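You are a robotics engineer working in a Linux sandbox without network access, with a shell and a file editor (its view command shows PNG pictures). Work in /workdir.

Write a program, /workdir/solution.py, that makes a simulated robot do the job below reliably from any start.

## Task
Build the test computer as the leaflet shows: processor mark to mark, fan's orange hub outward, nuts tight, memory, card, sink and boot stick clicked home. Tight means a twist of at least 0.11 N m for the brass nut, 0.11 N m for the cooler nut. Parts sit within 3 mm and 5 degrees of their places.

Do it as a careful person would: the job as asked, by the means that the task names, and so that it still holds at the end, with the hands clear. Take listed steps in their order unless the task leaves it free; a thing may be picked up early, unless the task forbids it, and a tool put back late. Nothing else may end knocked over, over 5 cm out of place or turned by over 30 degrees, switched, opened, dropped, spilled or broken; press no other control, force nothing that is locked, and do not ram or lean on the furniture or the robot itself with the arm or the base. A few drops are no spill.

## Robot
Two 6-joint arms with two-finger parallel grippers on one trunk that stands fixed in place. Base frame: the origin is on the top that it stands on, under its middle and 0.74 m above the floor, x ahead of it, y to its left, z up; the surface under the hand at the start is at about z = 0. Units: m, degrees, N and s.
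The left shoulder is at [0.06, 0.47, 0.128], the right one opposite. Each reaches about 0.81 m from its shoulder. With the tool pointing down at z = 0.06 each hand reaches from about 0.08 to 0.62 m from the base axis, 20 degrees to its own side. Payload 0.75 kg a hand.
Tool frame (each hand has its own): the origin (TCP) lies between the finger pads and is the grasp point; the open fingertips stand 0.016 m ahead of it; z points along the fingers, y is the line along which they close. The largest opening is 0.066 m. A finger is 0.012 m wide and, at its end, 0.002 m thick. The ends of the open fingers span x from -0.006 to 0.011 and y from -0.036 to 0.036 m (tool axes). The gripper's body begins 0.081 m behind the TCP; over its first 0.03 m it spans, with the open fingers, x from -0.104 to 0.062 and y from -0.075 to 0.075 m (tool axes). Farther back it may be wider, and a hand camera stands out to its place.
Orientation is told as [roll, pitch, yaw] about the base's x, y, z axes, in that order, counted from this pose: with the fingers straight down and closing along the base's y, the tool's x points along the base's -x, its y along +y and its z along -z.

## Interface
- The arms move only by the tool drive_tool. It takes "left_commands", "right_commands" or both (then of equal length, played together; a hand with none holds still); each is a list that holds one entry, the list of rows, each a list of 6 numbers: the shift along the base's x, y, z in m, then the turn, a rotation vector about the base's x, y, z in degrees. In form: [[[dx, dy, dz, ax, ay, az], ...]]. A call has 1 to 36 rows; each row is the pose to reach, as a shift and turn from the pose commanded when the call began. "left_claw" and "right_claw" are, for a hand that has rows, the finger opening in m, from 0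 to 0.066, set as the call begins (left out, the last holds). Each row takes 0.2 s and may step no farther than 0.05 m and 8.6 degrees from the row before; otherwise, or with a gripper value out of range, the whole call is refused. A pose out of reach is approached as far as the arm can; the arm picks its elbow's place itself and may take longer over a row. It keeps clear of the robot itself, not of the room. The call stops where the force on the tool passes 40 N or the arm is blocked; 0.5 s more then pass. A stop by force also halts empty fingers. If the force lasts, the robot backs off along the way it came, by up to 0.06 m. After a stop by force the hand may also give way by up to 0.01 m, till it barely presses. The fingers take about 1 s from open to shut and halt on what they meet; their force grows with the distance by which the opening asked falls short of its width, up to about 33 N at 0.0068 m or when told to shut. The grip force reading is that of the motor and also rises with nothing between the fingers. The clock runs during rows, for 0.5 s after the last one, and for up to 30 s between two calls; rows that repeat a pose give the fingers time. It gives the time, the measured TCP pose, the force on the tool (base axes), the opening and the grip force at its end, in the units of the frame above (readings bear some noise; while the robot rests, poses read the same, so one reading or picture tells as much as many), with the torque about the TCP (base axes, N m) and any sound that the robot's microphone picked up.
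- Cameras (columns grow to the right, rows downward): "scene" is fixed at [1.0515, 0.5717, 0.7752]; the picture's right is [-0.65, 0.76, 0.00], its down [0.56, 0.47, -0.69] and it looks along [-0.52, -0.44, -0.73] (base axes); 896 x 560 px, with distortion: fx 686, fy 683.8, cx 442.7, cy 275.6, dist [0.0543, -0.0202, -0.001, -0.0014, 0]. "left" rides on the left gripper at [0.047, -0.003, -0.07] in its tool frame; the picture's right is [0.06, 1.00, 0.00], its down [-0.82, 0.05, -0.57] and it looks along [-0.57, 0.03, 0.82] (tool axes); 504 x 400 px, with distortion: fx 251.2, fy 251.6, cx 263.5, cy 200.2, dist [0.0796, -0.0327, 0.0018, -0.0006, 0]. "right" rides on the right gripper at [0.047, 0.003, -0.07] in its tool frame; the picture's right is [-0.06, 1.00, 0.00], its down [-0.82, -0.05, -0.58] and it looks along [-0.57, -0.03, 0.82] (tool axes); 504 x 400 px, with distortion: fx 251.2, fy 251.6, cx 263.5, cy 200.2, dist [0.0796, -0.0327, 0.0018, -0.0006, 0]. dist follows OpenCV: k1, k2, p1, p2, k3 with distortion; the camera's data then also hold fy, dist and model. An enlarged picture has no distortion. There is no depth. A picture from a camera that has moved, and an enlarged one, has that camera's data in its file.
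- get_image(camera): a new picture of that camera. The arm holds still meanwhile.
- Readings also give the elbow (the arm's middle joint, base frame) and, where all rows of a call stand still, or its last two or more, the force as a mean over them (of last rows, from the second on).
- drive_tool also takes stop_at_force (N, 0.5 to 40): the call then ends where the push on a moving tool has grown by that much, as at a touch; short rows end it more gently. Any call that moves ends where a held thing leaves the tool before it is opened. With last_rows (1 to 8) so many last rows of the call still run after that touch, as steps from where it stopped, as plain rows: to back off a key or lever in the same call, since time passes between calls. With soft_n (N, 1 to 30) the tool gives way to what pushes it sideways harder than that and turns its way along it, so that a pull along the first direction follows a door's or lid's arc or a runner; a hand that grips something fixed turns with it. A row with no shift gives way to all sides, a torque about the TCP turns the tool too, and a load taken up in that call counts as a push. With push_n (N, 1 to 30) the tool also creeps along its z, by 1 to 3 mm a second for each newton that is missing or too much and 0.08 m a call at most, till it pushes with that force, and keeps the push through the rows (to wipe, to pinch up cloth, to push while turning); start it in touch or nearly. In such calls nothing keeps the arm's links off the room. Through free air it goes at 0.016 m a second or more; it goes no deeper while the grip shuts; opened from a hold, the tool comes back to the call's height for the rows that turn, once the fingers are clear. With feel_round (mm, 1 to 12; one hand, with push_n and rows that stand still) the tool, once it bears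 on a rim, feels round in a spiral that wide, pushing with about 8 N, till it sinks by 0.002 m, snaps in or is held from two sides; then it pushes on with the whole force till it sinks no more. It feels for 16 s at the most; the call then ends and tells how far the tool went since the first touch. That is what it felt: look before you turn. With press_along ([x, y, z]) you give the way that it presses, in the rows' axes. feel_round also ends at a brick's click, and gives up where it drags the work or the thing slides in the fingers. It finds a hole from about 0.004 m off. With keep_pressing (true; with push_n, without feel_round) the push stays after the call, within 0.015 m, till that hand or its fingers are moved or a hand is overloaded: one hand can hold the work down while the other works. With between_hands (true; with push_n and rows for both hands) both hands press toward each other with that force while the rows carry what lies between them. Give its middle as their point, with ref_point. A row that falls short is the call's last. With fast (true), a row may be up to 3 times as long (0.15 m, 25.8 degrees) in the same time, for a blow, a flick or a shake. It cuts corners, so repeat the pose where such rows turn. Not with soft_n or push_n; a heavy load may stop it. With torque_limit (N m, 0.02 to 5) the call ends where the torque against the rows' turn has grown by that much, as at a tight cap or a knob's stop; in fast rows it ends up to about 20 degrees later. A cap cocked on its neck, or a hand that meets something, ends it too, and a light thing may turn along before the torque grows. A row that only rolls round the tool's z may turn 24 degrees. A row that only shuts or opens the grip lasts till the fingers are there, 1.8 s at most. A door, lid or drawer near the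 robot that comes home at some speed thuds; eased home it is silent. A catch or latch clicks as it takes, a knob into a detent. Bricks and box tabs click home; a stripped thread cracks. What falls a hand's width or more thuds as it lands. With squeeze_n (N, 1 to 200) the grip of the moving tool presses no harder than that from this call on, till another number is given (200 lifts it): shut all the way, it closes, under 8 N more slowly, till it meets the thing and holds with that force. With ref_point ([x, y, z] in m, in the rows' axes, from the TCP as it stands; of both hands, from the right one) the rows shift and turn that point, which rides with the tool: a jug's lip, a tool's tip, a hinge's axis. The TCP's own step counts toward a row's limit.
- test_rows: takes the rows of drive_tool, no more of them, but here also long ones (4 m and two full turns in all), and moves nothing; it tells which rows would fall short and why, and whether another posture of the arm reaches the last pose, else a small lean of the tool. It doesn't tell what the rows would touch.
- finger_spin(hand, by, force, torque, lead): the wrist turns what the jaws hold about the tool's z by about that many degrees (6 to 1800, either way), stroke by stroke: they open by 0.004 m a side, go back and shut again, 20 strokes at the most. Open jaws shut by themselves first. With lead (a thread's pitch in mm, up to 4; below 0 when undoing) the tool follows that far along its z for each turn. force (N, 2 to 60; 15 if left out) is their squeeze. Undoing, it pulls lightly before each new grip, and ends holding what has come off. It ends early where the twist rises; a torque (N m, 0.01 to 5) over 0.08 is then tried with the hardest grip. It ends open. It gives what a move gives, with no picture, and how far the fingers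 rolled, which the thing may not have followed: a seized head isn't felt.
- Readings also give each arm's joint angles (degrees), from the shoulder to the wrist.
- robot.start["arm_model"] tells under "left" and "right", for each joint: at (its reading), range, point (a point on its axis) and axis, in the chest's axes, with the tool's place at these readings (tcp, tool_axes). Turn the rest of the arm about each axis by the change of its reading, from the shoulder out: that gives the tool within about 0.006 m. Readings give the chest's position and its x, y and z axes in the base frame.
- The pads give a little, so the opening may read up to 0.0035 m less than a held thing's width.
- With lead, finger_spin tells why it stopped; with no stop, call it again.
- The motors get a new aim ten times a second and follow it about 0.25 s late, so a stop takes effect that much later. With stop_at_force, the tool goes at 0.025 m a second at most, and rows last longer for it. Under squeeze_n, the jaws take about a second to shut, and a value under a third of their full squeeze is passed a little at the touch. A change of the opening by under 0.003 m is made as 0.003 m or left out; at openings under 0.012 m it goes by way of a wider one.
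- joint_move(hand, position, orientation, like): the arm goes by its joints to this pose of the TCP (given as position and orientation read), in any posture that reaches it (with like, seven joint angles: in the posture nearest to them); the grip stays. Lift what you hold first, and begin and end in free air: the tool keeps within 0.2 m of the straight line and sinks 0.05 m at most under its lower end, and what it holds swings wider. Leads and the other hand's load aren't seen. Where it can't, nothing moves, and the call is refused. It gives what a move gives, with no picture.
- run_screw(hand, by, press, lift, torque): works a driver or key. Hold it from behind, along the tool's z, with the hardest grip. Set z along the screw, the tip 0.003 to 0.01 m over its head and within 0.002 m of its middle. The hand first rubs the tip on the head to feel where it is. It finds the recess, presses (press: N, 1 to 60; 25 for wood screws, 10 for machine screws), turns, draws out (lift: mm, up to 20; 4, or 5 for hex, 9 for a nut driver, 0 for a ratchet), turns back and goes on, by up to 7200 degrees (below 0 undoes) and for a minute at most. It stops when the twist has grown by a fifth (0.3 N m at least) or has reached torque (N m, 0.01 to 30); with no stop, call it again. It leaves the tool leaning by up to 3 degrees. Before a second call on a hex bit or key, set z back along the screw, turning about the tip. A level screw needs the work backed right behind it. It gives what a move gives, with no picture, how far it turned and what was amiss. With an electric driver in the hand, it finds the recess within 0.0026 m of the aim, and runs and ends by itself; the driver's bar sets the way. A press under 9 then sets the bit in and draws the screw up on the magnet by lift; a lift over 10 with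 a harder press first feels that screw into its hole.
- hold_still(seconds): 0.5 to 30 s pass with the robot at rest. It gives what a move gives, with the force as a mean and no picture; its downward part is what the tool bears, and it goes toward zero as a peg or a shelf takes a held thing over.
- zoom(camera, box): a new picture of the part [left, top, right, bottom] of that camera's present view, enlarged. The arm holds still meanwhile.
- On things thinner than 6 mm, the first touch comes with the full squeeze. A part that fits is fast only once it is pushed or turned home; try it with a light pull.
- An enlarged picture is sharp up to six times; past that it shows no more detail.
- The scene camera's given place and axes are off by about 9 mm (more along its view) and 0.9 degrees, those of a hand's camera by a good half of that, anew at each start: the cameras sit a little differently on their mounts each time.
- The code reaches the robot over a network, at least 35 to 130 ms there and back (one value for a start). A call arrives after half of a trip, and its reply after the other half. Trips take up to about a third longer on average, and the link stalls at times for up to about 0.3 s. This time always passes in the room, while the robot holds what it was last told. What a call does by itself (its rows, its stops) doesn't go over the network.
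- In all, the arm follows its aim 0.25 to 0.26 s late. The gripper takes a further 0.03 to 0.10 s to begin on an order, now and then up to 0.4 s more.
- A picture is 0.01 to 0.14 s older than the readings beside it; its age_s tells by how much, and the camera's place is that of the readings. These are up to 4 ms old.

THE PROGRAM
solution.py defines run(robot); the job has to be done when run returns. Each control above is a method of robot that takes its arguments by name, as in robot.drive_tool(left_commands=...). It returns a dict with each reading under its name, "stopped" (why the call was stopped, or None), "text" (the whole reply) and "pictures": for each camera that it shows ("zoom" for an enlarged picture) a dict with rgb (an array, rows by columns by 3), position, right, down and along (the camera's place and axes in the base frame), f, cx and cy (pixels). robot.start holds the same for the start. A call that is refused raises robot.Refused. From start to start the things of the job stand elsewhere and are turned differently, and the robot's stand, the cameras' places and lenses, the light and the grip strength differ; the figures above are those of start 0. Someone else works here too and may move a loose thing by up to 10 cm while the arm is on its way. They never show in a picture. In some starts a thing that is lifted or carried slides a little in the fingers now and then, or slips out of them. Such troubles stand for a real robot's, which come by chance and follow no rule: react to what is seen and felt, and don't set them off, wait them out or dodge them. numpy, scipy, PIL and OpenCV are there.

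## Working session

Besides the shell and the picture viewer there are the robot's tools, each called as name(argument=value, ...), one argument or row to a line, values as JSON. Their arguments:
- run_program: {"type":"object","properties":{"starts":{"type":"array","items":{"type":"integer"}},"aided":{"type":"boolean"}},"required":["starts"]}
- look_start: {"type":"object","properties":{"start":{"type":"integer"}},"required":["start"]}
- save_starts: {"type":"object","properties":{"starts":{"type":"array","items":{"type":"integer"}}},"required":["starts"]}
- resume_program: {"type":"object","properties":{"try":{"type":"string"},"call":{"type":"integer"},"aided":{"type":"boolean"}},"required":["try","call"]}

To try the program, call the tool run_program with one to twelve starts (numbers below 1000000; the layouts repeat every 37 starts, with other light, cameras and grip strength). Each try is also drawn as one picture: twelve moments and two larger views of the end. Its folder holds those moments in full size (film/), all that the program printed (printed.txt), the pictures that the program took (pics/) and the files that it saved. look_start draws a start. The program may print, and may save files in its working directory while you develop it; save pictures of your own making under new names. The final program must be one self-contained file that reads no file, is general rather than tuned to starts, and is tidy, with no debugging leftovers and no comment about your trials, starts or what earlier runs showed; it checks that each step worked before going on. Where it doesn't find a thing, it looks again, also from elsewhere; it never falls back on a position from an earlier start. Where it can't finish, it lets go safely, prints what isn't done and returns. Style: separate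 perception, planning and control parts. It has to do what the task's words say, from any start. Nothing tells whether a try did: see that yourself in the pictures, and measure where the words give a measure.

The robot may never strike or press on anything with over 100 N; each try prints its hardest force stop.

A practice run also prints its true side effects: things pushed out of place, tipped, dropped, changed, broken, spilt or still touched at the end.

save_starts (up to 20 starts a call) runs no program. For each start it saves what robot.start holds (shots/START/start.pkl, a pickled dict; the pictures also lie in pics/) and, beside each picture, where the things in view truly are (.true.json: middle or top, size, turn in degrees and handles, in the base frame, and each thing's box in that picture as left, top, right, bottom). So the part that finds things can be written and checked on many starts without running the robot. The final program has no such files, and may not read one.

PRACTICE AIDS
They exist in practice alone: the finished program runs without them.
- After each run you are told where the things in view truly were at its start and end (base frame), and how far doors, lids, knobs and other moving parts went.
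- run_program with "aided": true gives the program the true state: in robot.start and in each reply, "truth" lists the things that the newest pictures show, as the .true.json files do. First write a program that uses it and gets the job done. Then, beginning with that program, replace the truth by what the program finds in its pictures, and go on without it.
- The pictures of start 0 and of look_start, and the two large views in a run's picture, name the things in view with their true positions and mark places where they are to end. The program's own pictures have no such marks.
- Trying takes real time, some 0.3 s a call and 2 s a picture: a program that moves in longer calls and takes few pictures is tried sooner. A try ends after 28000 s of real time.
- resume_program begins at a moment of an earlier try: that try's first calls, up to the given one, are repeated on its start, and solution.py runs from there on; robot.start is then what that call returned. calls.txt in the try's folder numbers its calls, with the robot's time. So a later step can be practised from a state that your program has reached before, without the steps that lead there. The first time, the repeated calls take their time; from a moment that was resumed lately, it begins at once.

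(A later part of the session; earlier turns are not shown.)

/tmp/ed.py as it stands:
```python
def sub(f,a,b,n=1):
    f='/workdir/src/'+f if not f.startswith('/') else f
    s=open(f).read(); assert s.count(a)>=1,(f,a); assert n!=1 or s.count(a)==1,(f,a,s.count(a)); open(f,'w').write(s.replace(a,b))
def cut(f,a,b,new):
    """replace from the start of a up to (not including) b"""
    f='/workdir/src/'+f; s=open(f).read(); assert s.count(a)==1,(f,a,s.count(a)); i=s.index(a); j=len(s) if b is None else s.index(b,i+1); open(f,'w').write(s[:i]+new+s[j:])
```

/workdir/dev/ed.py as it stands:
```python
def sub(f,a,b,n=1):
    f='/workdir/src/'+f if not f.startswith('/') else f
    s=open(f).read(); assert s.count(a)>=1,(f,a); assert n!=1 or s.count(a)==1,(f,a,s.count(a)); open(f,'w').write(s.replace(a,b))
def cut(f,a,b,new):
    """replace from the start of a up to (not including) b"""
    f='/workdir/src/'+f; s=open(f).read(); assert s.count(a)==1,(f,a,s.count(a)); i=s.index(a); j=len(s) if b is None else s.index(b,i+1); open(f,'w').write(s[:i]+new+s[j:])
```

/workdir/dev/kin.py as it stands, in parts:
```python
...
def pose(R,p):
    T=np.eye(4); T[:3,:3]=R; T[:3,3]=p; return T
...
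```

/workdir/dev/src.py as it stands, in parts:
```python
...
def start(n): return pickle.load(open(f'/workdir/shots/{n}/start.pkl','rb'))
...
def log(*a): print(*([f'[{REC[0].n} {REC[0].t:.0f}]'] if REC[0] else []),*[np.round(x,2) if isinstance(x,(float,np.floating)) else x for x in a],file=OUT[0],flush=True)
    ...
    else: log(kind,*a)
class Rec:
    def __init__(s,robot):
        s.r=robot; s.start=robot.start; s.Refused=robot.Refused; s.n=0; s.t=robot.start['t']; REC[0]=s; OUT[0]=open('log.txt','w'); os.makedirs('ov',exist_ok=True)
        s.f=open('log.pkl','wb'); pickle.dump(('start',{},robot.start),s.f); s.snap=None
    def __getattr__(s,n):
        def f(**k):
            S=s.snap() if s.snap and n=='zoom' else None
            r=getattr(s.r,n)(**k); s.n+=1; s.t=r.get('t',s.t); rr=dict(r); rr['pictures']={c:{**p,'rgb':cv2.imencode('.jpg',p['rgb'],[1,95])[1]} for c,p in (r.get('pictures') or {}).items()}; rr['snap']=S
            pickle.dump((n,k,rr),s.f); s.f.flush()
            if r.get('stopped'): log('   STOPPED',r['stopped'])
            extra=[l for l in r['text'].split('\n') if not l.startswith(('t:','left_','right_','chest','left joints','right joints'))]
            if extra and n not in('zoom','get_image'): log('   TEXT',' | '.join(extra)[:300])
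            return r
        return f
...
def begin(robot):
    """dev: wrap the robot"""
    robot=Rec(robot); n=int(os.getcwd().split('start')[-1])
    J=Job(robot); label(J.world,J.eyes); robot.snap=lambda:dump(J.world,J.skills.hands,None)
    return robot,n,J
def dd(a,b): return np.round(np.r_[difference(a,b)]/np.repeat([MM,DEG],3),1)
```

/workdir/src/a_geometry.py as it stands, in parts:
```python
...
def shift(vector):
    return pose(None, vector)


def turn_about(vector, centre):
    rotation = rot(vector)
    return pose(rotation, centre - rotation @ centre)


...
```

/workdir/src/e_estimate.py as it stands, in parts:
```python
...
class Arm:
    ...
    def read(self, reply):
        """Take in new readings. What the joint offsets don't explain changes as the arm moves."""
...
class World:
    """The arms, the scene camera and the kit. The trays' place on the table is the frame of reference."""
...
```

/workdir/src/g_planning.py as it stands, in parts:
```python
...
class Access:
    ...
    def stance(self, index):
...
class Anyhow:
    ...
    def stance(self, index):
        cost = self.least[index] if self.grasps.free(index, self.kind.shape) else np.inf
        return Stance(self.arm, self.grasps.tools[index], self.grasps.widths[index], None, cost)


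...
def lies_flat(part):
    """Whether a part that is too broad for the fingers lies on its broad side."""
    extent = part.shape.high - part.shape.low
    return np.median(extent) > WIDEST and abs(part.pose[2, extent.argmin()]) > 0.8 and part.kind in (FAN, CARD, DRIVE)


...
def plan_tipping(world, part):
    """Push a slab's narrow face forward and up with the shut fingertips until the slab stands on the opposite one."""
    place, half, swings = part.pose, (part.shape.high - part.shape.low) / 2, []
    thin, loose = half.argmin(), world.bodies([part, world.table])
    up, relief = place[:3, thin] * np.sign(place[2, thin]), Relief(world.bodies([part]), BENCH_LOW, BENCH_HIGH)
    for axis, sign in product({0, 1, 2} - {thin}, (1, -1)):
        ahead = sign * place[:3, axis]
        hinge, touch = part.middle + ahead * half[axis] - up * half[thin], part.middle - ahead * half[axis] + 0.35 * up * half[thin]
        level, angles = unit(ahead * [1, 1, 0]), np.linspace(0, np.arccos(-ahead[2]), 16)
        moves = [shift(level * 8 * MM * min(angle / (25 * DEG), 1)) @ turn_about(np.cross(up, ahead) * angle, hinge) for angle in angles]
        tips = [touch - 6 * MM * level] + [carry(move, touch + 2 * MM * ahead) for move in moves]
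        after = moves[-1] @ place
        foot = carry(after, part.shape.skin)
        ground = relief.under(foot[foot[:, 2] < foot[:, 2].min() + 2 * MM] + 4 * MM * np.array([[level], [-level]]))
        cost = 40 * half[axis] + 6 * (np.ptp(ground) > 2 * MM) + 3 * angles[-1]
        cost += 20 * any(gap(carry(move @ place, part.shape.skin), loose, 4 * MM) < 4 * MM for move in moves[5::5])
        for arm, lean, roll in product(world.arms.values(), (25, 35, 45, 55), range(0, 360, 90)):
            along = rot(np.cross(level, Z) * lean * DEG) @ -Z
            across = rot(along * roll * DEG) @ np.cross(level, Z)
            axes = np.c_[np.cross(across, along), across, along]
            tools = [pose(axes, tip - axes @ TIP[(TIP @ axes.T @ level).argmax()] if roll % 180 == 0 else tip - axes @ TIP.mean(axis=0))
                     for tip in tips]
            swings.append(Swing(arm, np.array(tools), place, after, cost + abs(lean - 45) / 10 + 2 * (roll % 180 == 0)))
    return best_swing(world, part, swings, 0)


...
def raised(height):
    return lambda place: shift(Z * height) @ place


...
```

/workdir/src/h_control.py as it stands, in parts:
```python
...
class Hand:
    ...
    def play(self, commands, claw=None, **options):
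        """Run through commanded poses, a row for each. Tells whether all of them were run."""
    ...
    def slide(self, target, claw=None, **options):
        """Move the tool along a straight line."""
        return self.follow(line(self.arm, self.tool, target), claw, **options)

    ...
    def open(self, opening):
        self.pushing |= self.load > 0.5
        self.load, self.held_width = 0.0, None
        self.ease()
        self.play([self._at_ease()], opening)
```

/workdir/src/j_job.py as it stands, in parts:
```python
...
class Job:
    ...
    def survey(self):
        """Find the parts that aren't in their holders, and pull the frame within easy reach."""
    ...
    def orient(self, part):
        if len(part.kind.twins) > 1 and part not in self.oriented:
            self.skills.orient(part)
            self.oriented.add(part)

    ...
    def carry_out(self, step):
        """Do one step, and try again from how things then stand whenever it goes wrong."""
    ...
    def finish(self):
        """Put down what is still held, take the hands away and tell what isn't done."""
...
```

```bash
cd /workdir; cat src/b_parts.py; cat lg; cat py
```

```text
# ======================================================================================
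# The kinds of part: how each may be gripped, how it may lie, and what it takes to seat it
# ======================================================================================


@dataclass
class Pinch:
    """Two opposite faces: their normal, distance, and the spots between them for the pads, best first (mm)."""
    axis: np.ndarray
    width: float
    spots: list
    sweep: float = 60

    def tools(self, inward):
        """Tool poses with their costs, leaning about the line between the pads by up to the sweep from a direction."""
        angles = [angle for angle in np.arange(-180, 180, 7.5) if abs(angle) <= self.sweep]
        for (*spot, cost), angle, side in product(self.spots, angles, (1, -1)):
            along, across = rot(self.axis * angle * DEG) @ inward, side * self.axis
            axes = np.c_[np.cross(across, along), across, along]
            yield pose(axes, np.array(spot) * MM - axes @ PAD), cost


@dataclass
class Grasps:
    """Tool poses in a part's frame, with the width gripped and a cost for each."""
    tools: np.ndarray
    widths: np.ndarray
    costs: np.ndarray
    checked: dict = field(default_factory=dict)

    @staticmethod
    def listed(entries):
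        """Grasps from a list of (tool, width, cost), without repeats."""
        found = {fingerprint(entry[0]): entry for entry in reversed(entries)}
        return Grasps(*map(np.array, zip(*found.values()))) if found else None

    def free(self, index, shape):
        """Whether the open hand keeps clear of the part itself."""
        if index not in self.checked:
            hand = hand_bodies(self.tools[index], opened(self.widths[index], 2.5 * MM))
            self.checked[index] = gap(skin(hand), [(shape, at())], MM) >= 0.15 * MM
        return self.checked[index]


@dataclass(eq=False)
class Kind:
    """Heights are in millimetres above the seat: of its mouth, of the part before it is fastened, and of letting go.
    Pinches serve while it is upright, holds when it has fallen."""
    shape: Shape
    pinches: list
    holds: list
    mouth: float
    snug: float = 0.0
    let_go: float = 0.0
    alike: list = field(default_factory=lambda: [at()])
    twins: list = field(default_factory=lambda: [at()])
    clicks: bool = False
    screws: bool = False
    stands: bool = False
    focus: tuple = (0, 0, 0)
    crown: tuple = (0, 0)
    aside: tuple = (0, 0, 0)
    weight: float = 0.1
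    play: float = 0.0

    @cached_property
    def middle(self):
        return (self.shape.low + self.shape.high) / 2

    @cached_property
    def size(self):
        return np.linalg.norm(self.shape.high - self.shape.low) / 2

    @cached_property
    def attitudes(self):
        """The ways in which it stands or lies steadily on a level top, as far as their outlines differ."""
        found = {}
        for tip, yaw in product((0 * X, 90 * X, -90 * X, 90 * Y, -90 * Y, 180 * X), range(0, 360, 15)):
            turned = at(yaw=yaw) @ pose(rot(tip * DEG))
            looks = (pose((turned @ first @ second)[:3, :3]) for first in self.alike for second in self.twins)
            extent = np.abs(pose(rot(tip * DEG))[:3, :3]) @ (self.shape.high - self.shape.low)
            if extent[:2].min() > 0.24 * extent[2]:
                found.setdefault(min(map(fingerprint, looks)), turned[:3, :3])
        return sorted(found.values(), key=lambda axes: -round(axes[2, 2]))

    @cached_property
    def grasps(self):
        found = []
        for pinch in self.pinches:
            inward = -Z if abs(pinch.axis[2]) < 0.5 else X
            for tool, cost in pinch.tools(inward):
                found += [(turn @ tool, pinch.width * MM, cost) for turn in self.alike]
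        return Grasps.listed(found)

    def lying_grasps(self, place):
        """Grasps from above on a part that lies any way: deep enough to reach its faces, yet clear of what it lies on."""
        found = []
        for hold, turn in product(self.holds, self.alike):
            down = -(place @ turn)[2, :3]
            if abs(hold.axis @ down) > 0.8:
                continue
            floor = (self.shape.skin @ down).max()
            for tool, cost in hold.tools(unit(down - hold.axis * (hold.axis @ down))):
                lowest = (carry(tool, TIP) @ down).max() + abs(hold.axis @ down) * hold.width * MM / 2
                for lift in max(lowest - floor + 0.8 * MM, 0) + np.array([0, 2.5 * MM]):
                    if lift * (tool[:3, 2] @ down) < 4.9 * MM and lift * abs(tool[:3, 0] @ down) < 3 * MM:
                        found.append((turn @ shift(-lift * down) @ tool, hold.width * MM, cost + 4 + lift / MM))
        return Grasps.listed(found)


def fingerprint(matrix):
    return np.round(matrix[:3] * [99.7, 99.7, 99.7, 1997]).astype(int).tobytes()


def turns(count, axis=Z, centre=(0, 0, 0)):
    return [turn_about(axis * 2 * np.pi * index / count, np.array(centre) * MM) for index in range(count)]


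def grid(xs, ys, zs, middle=(0, 0), cost=0.0):
    """Spots for the pads: the worse the farther from the middle, and each level a little worse than the one before."""
    return [(x, y, z, cost + np.hypot(x - middle[0], y - middle[1]) / 15 + 0.4 * rank)
            for x, y, (rank, z) in product(xs, ys, enumerate(zs))]


def nut_kind(colour):
    return Kind(nut(colour), [Pinch(Y, 15.7, grid([0], [0], (8, 9.5)))],
                [Pinch(Y, 15.7, grid([0], [0], [7.9])), Pinch(Z, 12.9, grid([0], [0], [6.45]))],
                mouth=7.2, snug=4.2, alike=turns(24), stands=True, screws=True)


BOARD = Kind(board(), [Pinch(Y, 44.5, grid([3.4], [0], (4.8, 5.6, 6.4), (3.4, 0)), 45),
                       Pinch(X, 44.5, grid([20], [16.6], (4.8, 5.6, 6.4), (20, 0)), 45)], [], mouth=9, weight=3)
BRASS_NUT, COOLER_NUT = nut_kind(BRASS), nut_kind(BLACK)
COIN = Kind(coin(), [Pinch(X, 3.2, grid([0], [0], (15, 17, 19)), 0)], [Pinch(Y, 20, grid([0], [0], [10]))],
            mouth=8.4, alike=turns(24, X, (0, 0, 10)), play=4.5)
SINK = Kind(sink(), [Pinch(X, 24, grid([0], (0, -9, 9), (9, 12))), Pinch(Y, 36, grid([0], [0], (9, 12)))],
            [Pinch(axis, width, grid([0], [0], [8.5])) for axis, width in ((X, 24), (Y, 36), (Z, 17))],
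            mouth=3.5, snug=1.1, alike=turns(2), clicks=True, stands=True)
PROCESSOR = Kind(processor(), [Pinch(axis, 35, grid([0], [0], (5.6, 6.3, 7, 7.6)), 40) for axis in (X, Y)],
                 [Pinch(axis, 35, grid([0], [0], [2.3])) for axis in (X, Y)], mouth=2, twins=turns(4), stands=True)
CONTACT_FRAME = Kind(
    contact_frame(),
    [Pinch(Y, 56, grid((0, -18, 18), [0], (5, 5.8, 6.6))), Pinch(X, 56, grid([0], (0, -18, 18), (5, 5.8, 6.6))),
     Pinch(Y, 5.45, grid([0], (25.3, -25.3), (5, 5.8, 6.6))), Pinch(X, 5.45, grid((25.3, -25.3), [0], (5, 5.8, 6.6)))],
    [Pinch(Y, 5.45, grid((0, -15, 15), (25.3, -25.3), [3.25])), Pinch(X, 5.45, grid((25.3, -25.3), (0, -15, 15), [3.25])),
     Pinch(Z, 6.5, grid((25.3, -25.3), (25.3, 0, -25.3), [3.25]) + grid([0], (25.3, -25.3), [3.25]))],
    mouth=4.7, stands=True)
COOLER = Kind(cooler(), [Pinch(Y, 40, grid((0, -22, 22), [0], (92, 99)), 100)],
              [Pinch(Y, 40, grid((-28, 28), [0], (80, 95))), Pinch(X, 18.2, grid([0], (-50, 50), [9.5])),
               Pinch(X, 35.6, grid([0], (-12, 12), [4]))], mouth=10, weight=3, stands=True)
FAN = Kind(fan(), [Pinch(Y, 25, grid([0], [0], [77]) + grid((-30, 30), [0], [74]), 100)],
           [Pinch(Y, 25, grid((-35, 0, 35), [0], (75, 5)) + grid((-35, 35), [0], [40]))],
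           mouth=45, let_go=10, twins=turns(2), weight=1, aside=(0, -6, 0), stands=True)
MEMORY = Kind(memory(), [Pinch(Y, 6.6, grid((0, -15, 15, -30, 30, -50, 52), [0], (29, 34)), 100)],
              [Pinch(Y, 6.6, grid((0, -25, 25, -52, 52), [0], (30, 17))), Pinch(Z, 40, grid((0, -20, 20, -40, 40), [0], [20]))],
              mouth=4.5, snug=0.7, twins=turns(2), clicks=True, weight=0.3)
CARD_TAB = Pinch(Z, 1.6, grid([14], [111], [111.2]))
CARD = Kind(card(), [Pinch(X, 30.8, grid([14.6], (0, -20, 20, -45, 45), [92], (14.6, 0))
                           + grid([14.6], (0, -20, 20), (76, 62), (14.6, 0), 2), 100)],
            [Pinch(X, 30.8, grid([14.6], (0, -35, 35, -70, 80), (95, 22), (14.6, 0)) + grid([14.6], (-70, 80), [58], (14.6, 0)))],
            mouth=8.2, snug=1.6, clicks=True, focus=(7, 55, 55), crown=(4, 0), weight=3)
BOOT_STICK = Kind(boot_stick(), [Pinch(X, 9.1, grid([0], (0, -5, 5), (36, 41, 31, 26, 21)), 90),
                                 Pinch(Y, 18, grid([0], [0], (36, 41, 22)), 90)],
                  [Pinch(axis, width, grid([0], [0], (28, 38, 18))) for axis, width in ((X, 9.1), (Y, 18))],
                  mouth=7.6, snug=4, clicks=True)
DRIVE = Kind(drive(), [Pinch(Y, 9.7, grid((0, -20, 20), [0], [88]), 100)],
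             [Pinch(Y, 9.7, grid((-28, 0, 28), [0], (92, 8)) + grid((-28, 28), [0], [50]))], mouth=31, weight=0.6)
#!/bin/bash
# lg RUN [pattern-from] [n]: filtered log
grep -v -E '#|guess|haul|SURVEY|stroke |travel' runs/$1/log.txt | sed -e 's/np.True_/T/g; s/np.False_/F/g; s/  */ /g' | cut -c1-170
#!/bin/bash
export PYTHONPATH=/workdir/dev:$PYTHONPATH OMP_NUM_THREADS=1 OPENBLAS_NUM_THREADS=1
rm -f /workdir/pics/t.png
exec python "$@"
```

```bash
cd /workdir; free -m; nproc; ls /tmp/*.py | wc -l; cat /tmp/g1.py | head -40; cat /tmp/g4.py; cat /sys/fs/cgroup/memory.max /sys/fs/cgroup/memory.peak 2>/dev/null; df -h /workdir | tail -1
```

```text
               total        used        free      shared  buff/cache   available
Mem:            3984         317        3730          13         120        3666
Swap:              0           0           0
2
36
import sys; sys.path.insert(0,'/workdir/dev')
from feas import *
def setup(fx,fy,sx,sy,upto):
    w=World(start(0)); w.stand.local=at(-fx,-fy); w.frame.local=at(sx,sy)
    for th,p in zip(w.brass_nuts+w.cooler_nuts+[w.sink],[at(145,y,4) for y in (222,259,296,333,370)]+[at(90,300,4)]): th.local=p; th.known=True
    for name,th,seat in steps(w):
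        if name==upto: return w,th,seat
        th.parent,th.local=seat.base,seat.local
def diag(*a):
    w,part,seat=setup(*a); kind=part.kind; obstacles=w.bodies(w.family(part))
    out=[]
    for arm in w.arms.values():
        L=Access(arm,kind,kind.grasps,[seat.pose@t for t in kind.alike],[raised(kind.let_go*MM),raised((kind.mouth+10)*MM)],obstacles,LEAVING)
        T=takings(w,part,kind.grasps,obstacles)[arm.side<0]
        for nm,A in(('take',T),('leave',L)):
            try: s=best_stance([A]); out.append(f'{arm.name} {nm} {A.least.min():.0f}/{s.cost:.0f}@{lean(s):.0f}')
            except Trouble: out.append(f'{arm.name} {nm} {A.least.min():.0f}/none')
    P=parking_places(w,part,obstacles); print(a,out,len(P),sorted({tuple(np.round((inverse(w.frame.pose)@p)[:3,3]/MM).astype(int).tolist()) for p in P}))
if __name__=='__main__':
    diag(500,40,-34,-13,'cooler'); diag(497,-20,-34,-13,'cf'); diag(497,-20,-34,-13,'cn-'); diag(497,-20,-31,17,'cn-')
import sys; sys.path.insert(0,'/tmp')
from g3 import *
for a in sys.argv[1:]:
    fx,fy,sx,sy,yaw=map(int,a.split(',')); table(fx,fy,at(sx,sy,0,yaw),['board','nutA','nutB','sink','cf','cooler','cn+','cn-','fan'])
    w=World(start(0)); w.stand.local=at(-fx,-fy); d=plan_drag(w); print('   drag',d and (d[0].arm.name,round(d[0].cost),d[1]/MM))
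/dev/vda        252G  2.2G   79G   3% /
```

```bash
cd /workdir; cat src/e_estimate.py
```

```text
# ======================================================================================
# Perception: one joint estimate of where the arms, the cameras and the things truly are
# ======================================================================================


class Node:
    """A pose relative to a parent. Its error is a shift and a turn in its own axes."""

    def __init__(self, parent, local):
        self.parent, self.local, self.errors = parent, local, None

    @property
    def pose(self):
        return self.local if self.parent is None else self.parent.pose @ self.local

    def lineage(self):
        return [self] + (self.parent.lineage() if self.parent else [])

    def effect(self, centre):
        """The shift at centre and the turn that each of its six errors causes."""
        place = self.pose
        axes = place[:3, :3]
        return np.block([[axes, np.cross(axes.T, centre - place[:3, 3]).T], [np.zeros((3, 3)), axes]])

    def correct(self, step):
        self.local = self.local @ pose(rot(step[3:]), step[:3])


class Linkage(Node):
    """An arm from the shoulder to the tool. Its errors are the offsets of the joints' readings."""

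    def __init__(self, parent):
        super().__init__(parent, at())
        self.joints, self.offsets = np.zeros(6), np.zeros(6)

    def effect(self, centre):
        base = self.parent.pose
        return np.kron(np.eye(2), base[:3, :3]) @ self.posture.jacobian(carry(inverse(base), centre))

    def correct(self, step):
        self.offsets = self.offsets + step
        self.place(self.joints)

    def place(self, joints):
        self.joints, self.posture = joints, posture(joints + self.offsets)
        self.local = self.posture.tool


class Thing(Node):
    def __init__(self, name, shape, parent, local, kind=None):
        super().__init__(parent, local)
        self.name, self.shape, self.kind = name, shape, kind
        self.known, self.moved, self.holder, self.haunts = True, False, None, []

    @property
    def body(self):
        return self.shape, self.pose

    @property
    def middle(self):
        return carry(self.pose, (self.shape.low + self.shape.high) / 2)


class Estimate:
    """A Kalman filter over the errors of a tree of nodes."""

    def __init__(self):
        self.nodes, self.covariance = [], np.zeros((0, 0))

    def add(self, node, doubt):
        node.errors = slice(len(self.covariance), len(self.covariance) + 6)
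        self.nodes.append(node)
        self.covariance = np.pad(self.covariance, (0, 6))
        self.loosen(node, doubt)
        return node

    def loosen(self, node, doubt):
        self.covariance[node.errors, node.errors] += doubt

    def fade(self, node, share):
        self.covariance[node.errors] *= share
        self.covariance[:, node.errors] *= share

    def attach(self, node, parent, local, doubt):
        node.parent, node.local = parent, local
        self.fade(node, 0)
        self.loosen(node, doubt)

    def rows(self, node, reference, centre):
        rows = np.zeros((6, len(self.covariance)))
        for sign, end in ((1, node), (-1, reference)):
            for link in end.lineage():
                rows[:, link.errors] += sign * link.effect(centre)
        return rows

    def doubt(self, node, reference, centre):
        """The covariance of one node's pose as seen from another."""
        rows = self.rows(node, reference, centre)
        return rows @ self.covariance @ rows.T + spread(0.02, 0.01)

    def update(self, node, reference, found):
        """Take in a fit of node that was made, under the present doubt, in pictures from reference."""
        rows = self.rows(node, reference, found.centre)
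        cross = self.covariance @ rows.T
        prior = rows @ cross + spread(0.02, 0.01)
        information = np.linalg.solve(np.eye(6) + found.information @ spread(0.1, 0.06), found.information)
        errors = cross @ np.linalg.solve(prior, found.step)
        self.covariance -= cross @ np.linalg.solve(np.eye(6) + information @ prior, information) @ cross.T
        self.covariance = (self.covariance + self.covariance.T) / 2
        for each in self.nodes:
            each.correct(errors[each.errors])


def restated(doubt, axes, centre=np.zeros(3)):
    """A covariance about centre and along axes, both given in a node's frame, as one of the node's errors."""
    change = np.block([[axes, np.cross(axes.T, -centre).T], [np.zeros((3, 3)), axes]])
    return change @ doubt @ change.T


class Arm:
    """What is believed about one arm, its hand and its camera."""
    WOBBLE = spread(0.7, 0.15)

    def __init__(self, name, estimate, stand, start):
        self.name, self.estimate, self.side = name, estimate, SIDES[name]
        self.nominal = shift(SHOULDER * [1, self.side, 1])
        self.shoulder = estimate.add(Node(stand, self.nominal), spread((3, 3, 1.5), (0.2, 0.2, 0.1)))
        self.linkage = estimate.add(Linkage(self.shoulder), np.diag(np.radians([1.2, 0.5, 0.6, 3, 1.3, 2.7]) ** 2))
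        self.tool = estimate.add(Node(self.linkage, at()), self.WOBBLE)
        mount = inverse(read_tool(start, name)) @ camera_pose(start["pictures"][name])
        self.camera = estimate.add(Node(self.tool, mount), spread((4, 4, 6.5), 0.4))
        self.opening = WIDEST
        self.read(start)

    @property
    def joints(self):
        return self.linkage.joints

    def read(self, reply):
        """Take in new readings. What the joint offsets don't explain changes as the arm moves."""
        joints = read_joints(reply, self.name)
        travel = np.linalg.norm(joints - self.joints)
        if travel > 0.01 * DEG:
            share = np.exp(-travel / (40 * DEG))
            self.estimate.fade(self.tool, share)
            self.estimate.loosen(self.tool, (1 - share ** 2) * self.WOBBLE + spread(0.1, 0.03))
            self.tool.local = between(at(), self.tool.local, share)
        self.linkage.place(joints)
        self.opening = reply[self.name + "_opening"]

    def joints_for(self, tools):
        """The joint readings at which the tool truly has these poses, and the arm's stretch there."""
        joints, stretch = solve(inverse(self.shoulder.pose) @ tools @ inverse(self.tool.local))
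        return joints - self.linkage.offsets, stretch

    def links_at(self, joints):
        base = self.shoulder.pose
        upper, fore, tool = posture(joints + self.linkage.offsets).links
        return base @ upper, base @ fore, base @ tool @ self.tool.local

    def bodies(self, joints=None):
        *links, tool = self.links_at(self.joints if joints is None else joints)
        return hand_bodies(tool, self.opening) + list(zip(LINKS, links))


class World:
    """The arms, the scene camera and the kit. The trays' place on the table is the frame of reference."""
    RESTING = spread((0.5, 0.5, 0.15), (0.4, 0.4, 0.7))

    def __init__(self, start):
        self.estimate = estimate = Estimate()
        self.table = estimate.add(Thing("trays", trays(), None, at()), spread(0, 0))
        self.stand = estimate.add(Node(self.table, at(-470)), spread((70, 70, 3), (0.2, 0.2, 2)))
        self.scene = estimate.add(Node(self.stand, camera_pose(start["pictures"]["scene"])), spread(9, 0.7))
        self.arms = {name: Arm(name, estimate, self.stand, start) for name in SIDES}
        self.things = [self.table]
        self.leaflet = self._add("leaflet", leaflet(), at())
        self.frame = self._add("frame", frame(), at(), doubt=spread((1, 1, 0.1), (0.05, 0.05, 0.4)))
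        self.board = self._part("main board", BOARD, at(67, -320, 19.6))
        self.brass_nuts = [self._part("brass nut", BRASS_NUT) for _ in range(3)]
        self.cooler_nuts = [self._part("cooler nut", COOLER_NUT) for _ in range(2)]
        self.coin = self._part("coin cell", COIN, at(147, 412, 4))
        self.sink = self._part("chipset sink", SINK)
        self.processor = self._part("processor", PROCESSOR, at(83, 235, 12))
        self.contact_frame = self._part("contact frame", CONTACT_FRAME, at(7, 240, 12))
        self.cooler = self._part("tower cooler", COOLER, at(-90, 375, 4))
        self.fan = self._part("fan", FAN, at(-90, 235, 4))
        self.memory = [self._part("memory stick", MEMORY, at(45, y, 4) @ pose(rot(X * -1.85 * DEG))) for y in (380, 418)]
        self.card = self._part("video card", CARD, at(-113, -340, 4))
        self.boot_stick = self._part("boot stick", BOOT_STICK, at(90, 348, 4))
        self.drives = [self._part("slim drive", DRIVE, at(10, y, 4)) for y in (300, 340)]

    def _add(self, name, shape, place, kind=None, doubt=RESTING):
        self.things.append(self.estimate.add(Thing(name, shape, self.table, place, kind), doubt))
        return self.things[-1]

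    def _part(self, name, kind, holder=None):
        """A part that is first looked for in its holder on a tray, if it has one."""
        part = self._add(name, kind.shape, at(60, 320) if holder is None else holder, kind)
        if holder is not None:
            part.holder, part.haunts = holder, [holder]
        part.known = holder is not None
        return part

    @property
    def parts(self):
        return [thing for thing in self.things if thing.kind]

    @property
    def unknown(self):
        return sorted((part for part in self.parts if not part.known), key=lambda part: -part.kind.size)

    def other(self, arm):
        return next(each for each in self.arms.values() if each is not arm)

    def holder(self, part):
        return next((arm for arm in self.arms.values() if part.parent is arm.tool), None)

    def family(self, root):
        """A node's things: itself and all that rides on it."""
        return [thing for thing in self.things if thing.known and root in thing.lineage()]

    def bodies(self, without=()):
        return [thing.body for thing in self.things if thing.known and thing not in without]


@dataclass(eq=False)
class Seat:
    """Where a part is to end, relative to the thing that takes it."""
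    base: Thing
    local: np.ndarray

    @property
    def pose(self):
        return self.base.pose @ self.local
```

```bash
cd /workdir; cp -r src bak/src_pre015; cat > /tmp/e7.py <<'E'
from ed import *
sub('g_planning.py','''    extent = part.shape.high - part.shape.low
    return np.median(extent) > WIDEST and abs(part.pose[2, extent.argmin()]) > 0.8 and part.kind in (FAN, CARD, DRIVE)''',
'''    return part.kind in (FAN, CARD, DRIVE) and abs(part.pose[2, (part.shape.high - part.shape.low).argmin()]) > 0.8''')
sub('g_planning.py','''        cost = 40 * half[axis] + 6 * (np.ptp(ground) > 2 * MM) + 3 * angles[-1]
''','''        cost = 40 * half[axis] + 6 * (np.ptp(ground) > 2 * MM) + 3 * angles[-1]
        cost += 30 * ((foot[:, :2] < BENCH_LOW) | (foot[:, :2] > BENCH_HIGH)).any()
''')
sub('j_job.py','''        if len(part.kind.twins) > 1 and part not in self.oriented:''','''        if len(part.kind.twins) > 1 and part not in self.oriented and not lies_flat(part):''')
E
./py /tmp/e7.py
python - <<'E'
import re
s=open('/workdir/dev/src.py').read()
s=s.replace("        def f(**k):\n            S=s.snap()","        def f(**k):\n            if s.t>s.cap: raise TimeUp()\n            S=s.snap()")
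s=s.replace("class Rec:\n","class TimeUp(BaseException): pass\nclass Rec:\n    cap=1e9\n")
s+='''
def sabotage(J,part,height,side=(0,0),tilt=(0,0)):
    """dev: let a part fall once, shortly after it is taken, to exercise the recovery"""
    S=J.skills; real=S.take; done=[]
    def take(p,stance):
        real(p,stance)
        if (p is part or p.name==part) and not done:
            done.append(1); hand=S.hands[stance.arm]
            T=shift(np.r_[side,height-30]*MM)@turn_about(np.r_[tilt,0]*DEG,p.middle)@hand.tool
            if height>30: hand.slide(raised((height-30)*MM)(hand.tool))
            hand.slide(T); log('DROP',p.name,dd(at(),p.pose))
            hand.play([hand.command],hand.held_width+(0.012 if any(tilt) else 0.005)); hand.play([hand.command],0)
    S.take=take
def drive_steps(robot,n,J,steps,go_on=True):
    import traceback,resource
    try:
        try: J.survey()
        except Exception as e: log('FAILED survey',traceback.format_exc()[-900:]); print('survey',repr(e)); return
        for i in steps:
            log('=====',i,J.steps[i].title)
            try: J.carry_out(J.steps[i])
            except Exception as e:
                log('FAILED',traceback.format_exc()[-900:]); print(i,repr(e))
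                try: J.finish()
                except Exception: log('FAILED finish',traceback.format_exc()[-700:]); return
                if i==0: return
        log('===== end'); J.finish()
    except TimeUp: log('TIME UP'); print('time up')
    finally: log('RSS',resource.getrusage(0).ru_maxrss//1024,'cpu',time.process_time())
'''
open('/workdir/dev/src.py','w').write(s)
E
cat > solution.py <<'E'
import sys; sys.path.insert(0,'/workdir/dev')
from src import *
PLAN={38:([0,13,14],[]),51:([0,13,15],[]),
      40:([0,3,1],[('coin cell',35),('brass nut',50)]),
      41:([0,7,10],[('fan',55)]),
      42:([0,7,10],[('fan',60,(0,-70),(40,0))]),
      43:([16,17],[('slim drive',50)]),
      44:([0,11,12],[('memory stick',35)]),
      45:([0,15,4],[('boot stick',40),('chipset sink',50)]),
      46:([0,5,6],[('processor',35),('contact frame',45)]),
      47:([0,7,8],[('tower cooler',30),('cooler nut',40)]),
      48:([0,13],[('main board',20),('video card',40)]),
      49:([0,3,4,5,6,11,15,16],[])}
def run(robot):
    robot,n,J=begin(robot); robot.cap=800
    steps,drops=PLAN[n]
    for d in drops: sabotage(J,*d)
    say=sys.stdout; sys.stdout=OUT[0]
    try: drive_steps(robot,n,J,steps)
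    finally: sys.stdout=say
    print('done',[J.steps.index(s) for s in J.done],'of',steps)
E
./py - <<'E'
import time,resource; t=time.time()
import sys; sys.path.insert(0,'/workdir'); import solution
from src import *
print(time.time()-t, resource.getrusage(0).ru_maxrss//1024)
w=World(start(0))
for p in w.parts: p.kind.grasps
print(time.time()-t, resource.getrusage(0).ru_maxrss//1024)
E
./py /tmp/g4.py 500,40,-30,-21,0 2>&1 | tail -12; /usr/bin/time -v ./py /tmp/c7.py 2>&1 | grep -E 'Maximum res|Elapsed'
```

```text
0.740969181060791 86
1.1998682022094727 90
500 40 [-30, -21, 0] = 213 79s board:r14 nutA:lr20[r180] nutB:l7[l45] sink:l21 cf:lr26 cooler:lr26 cn+:l8[l45] cn-:lr31[r38] fan:lr16
   drag ('right', 3, array([-30., -21.,   0.]))
```

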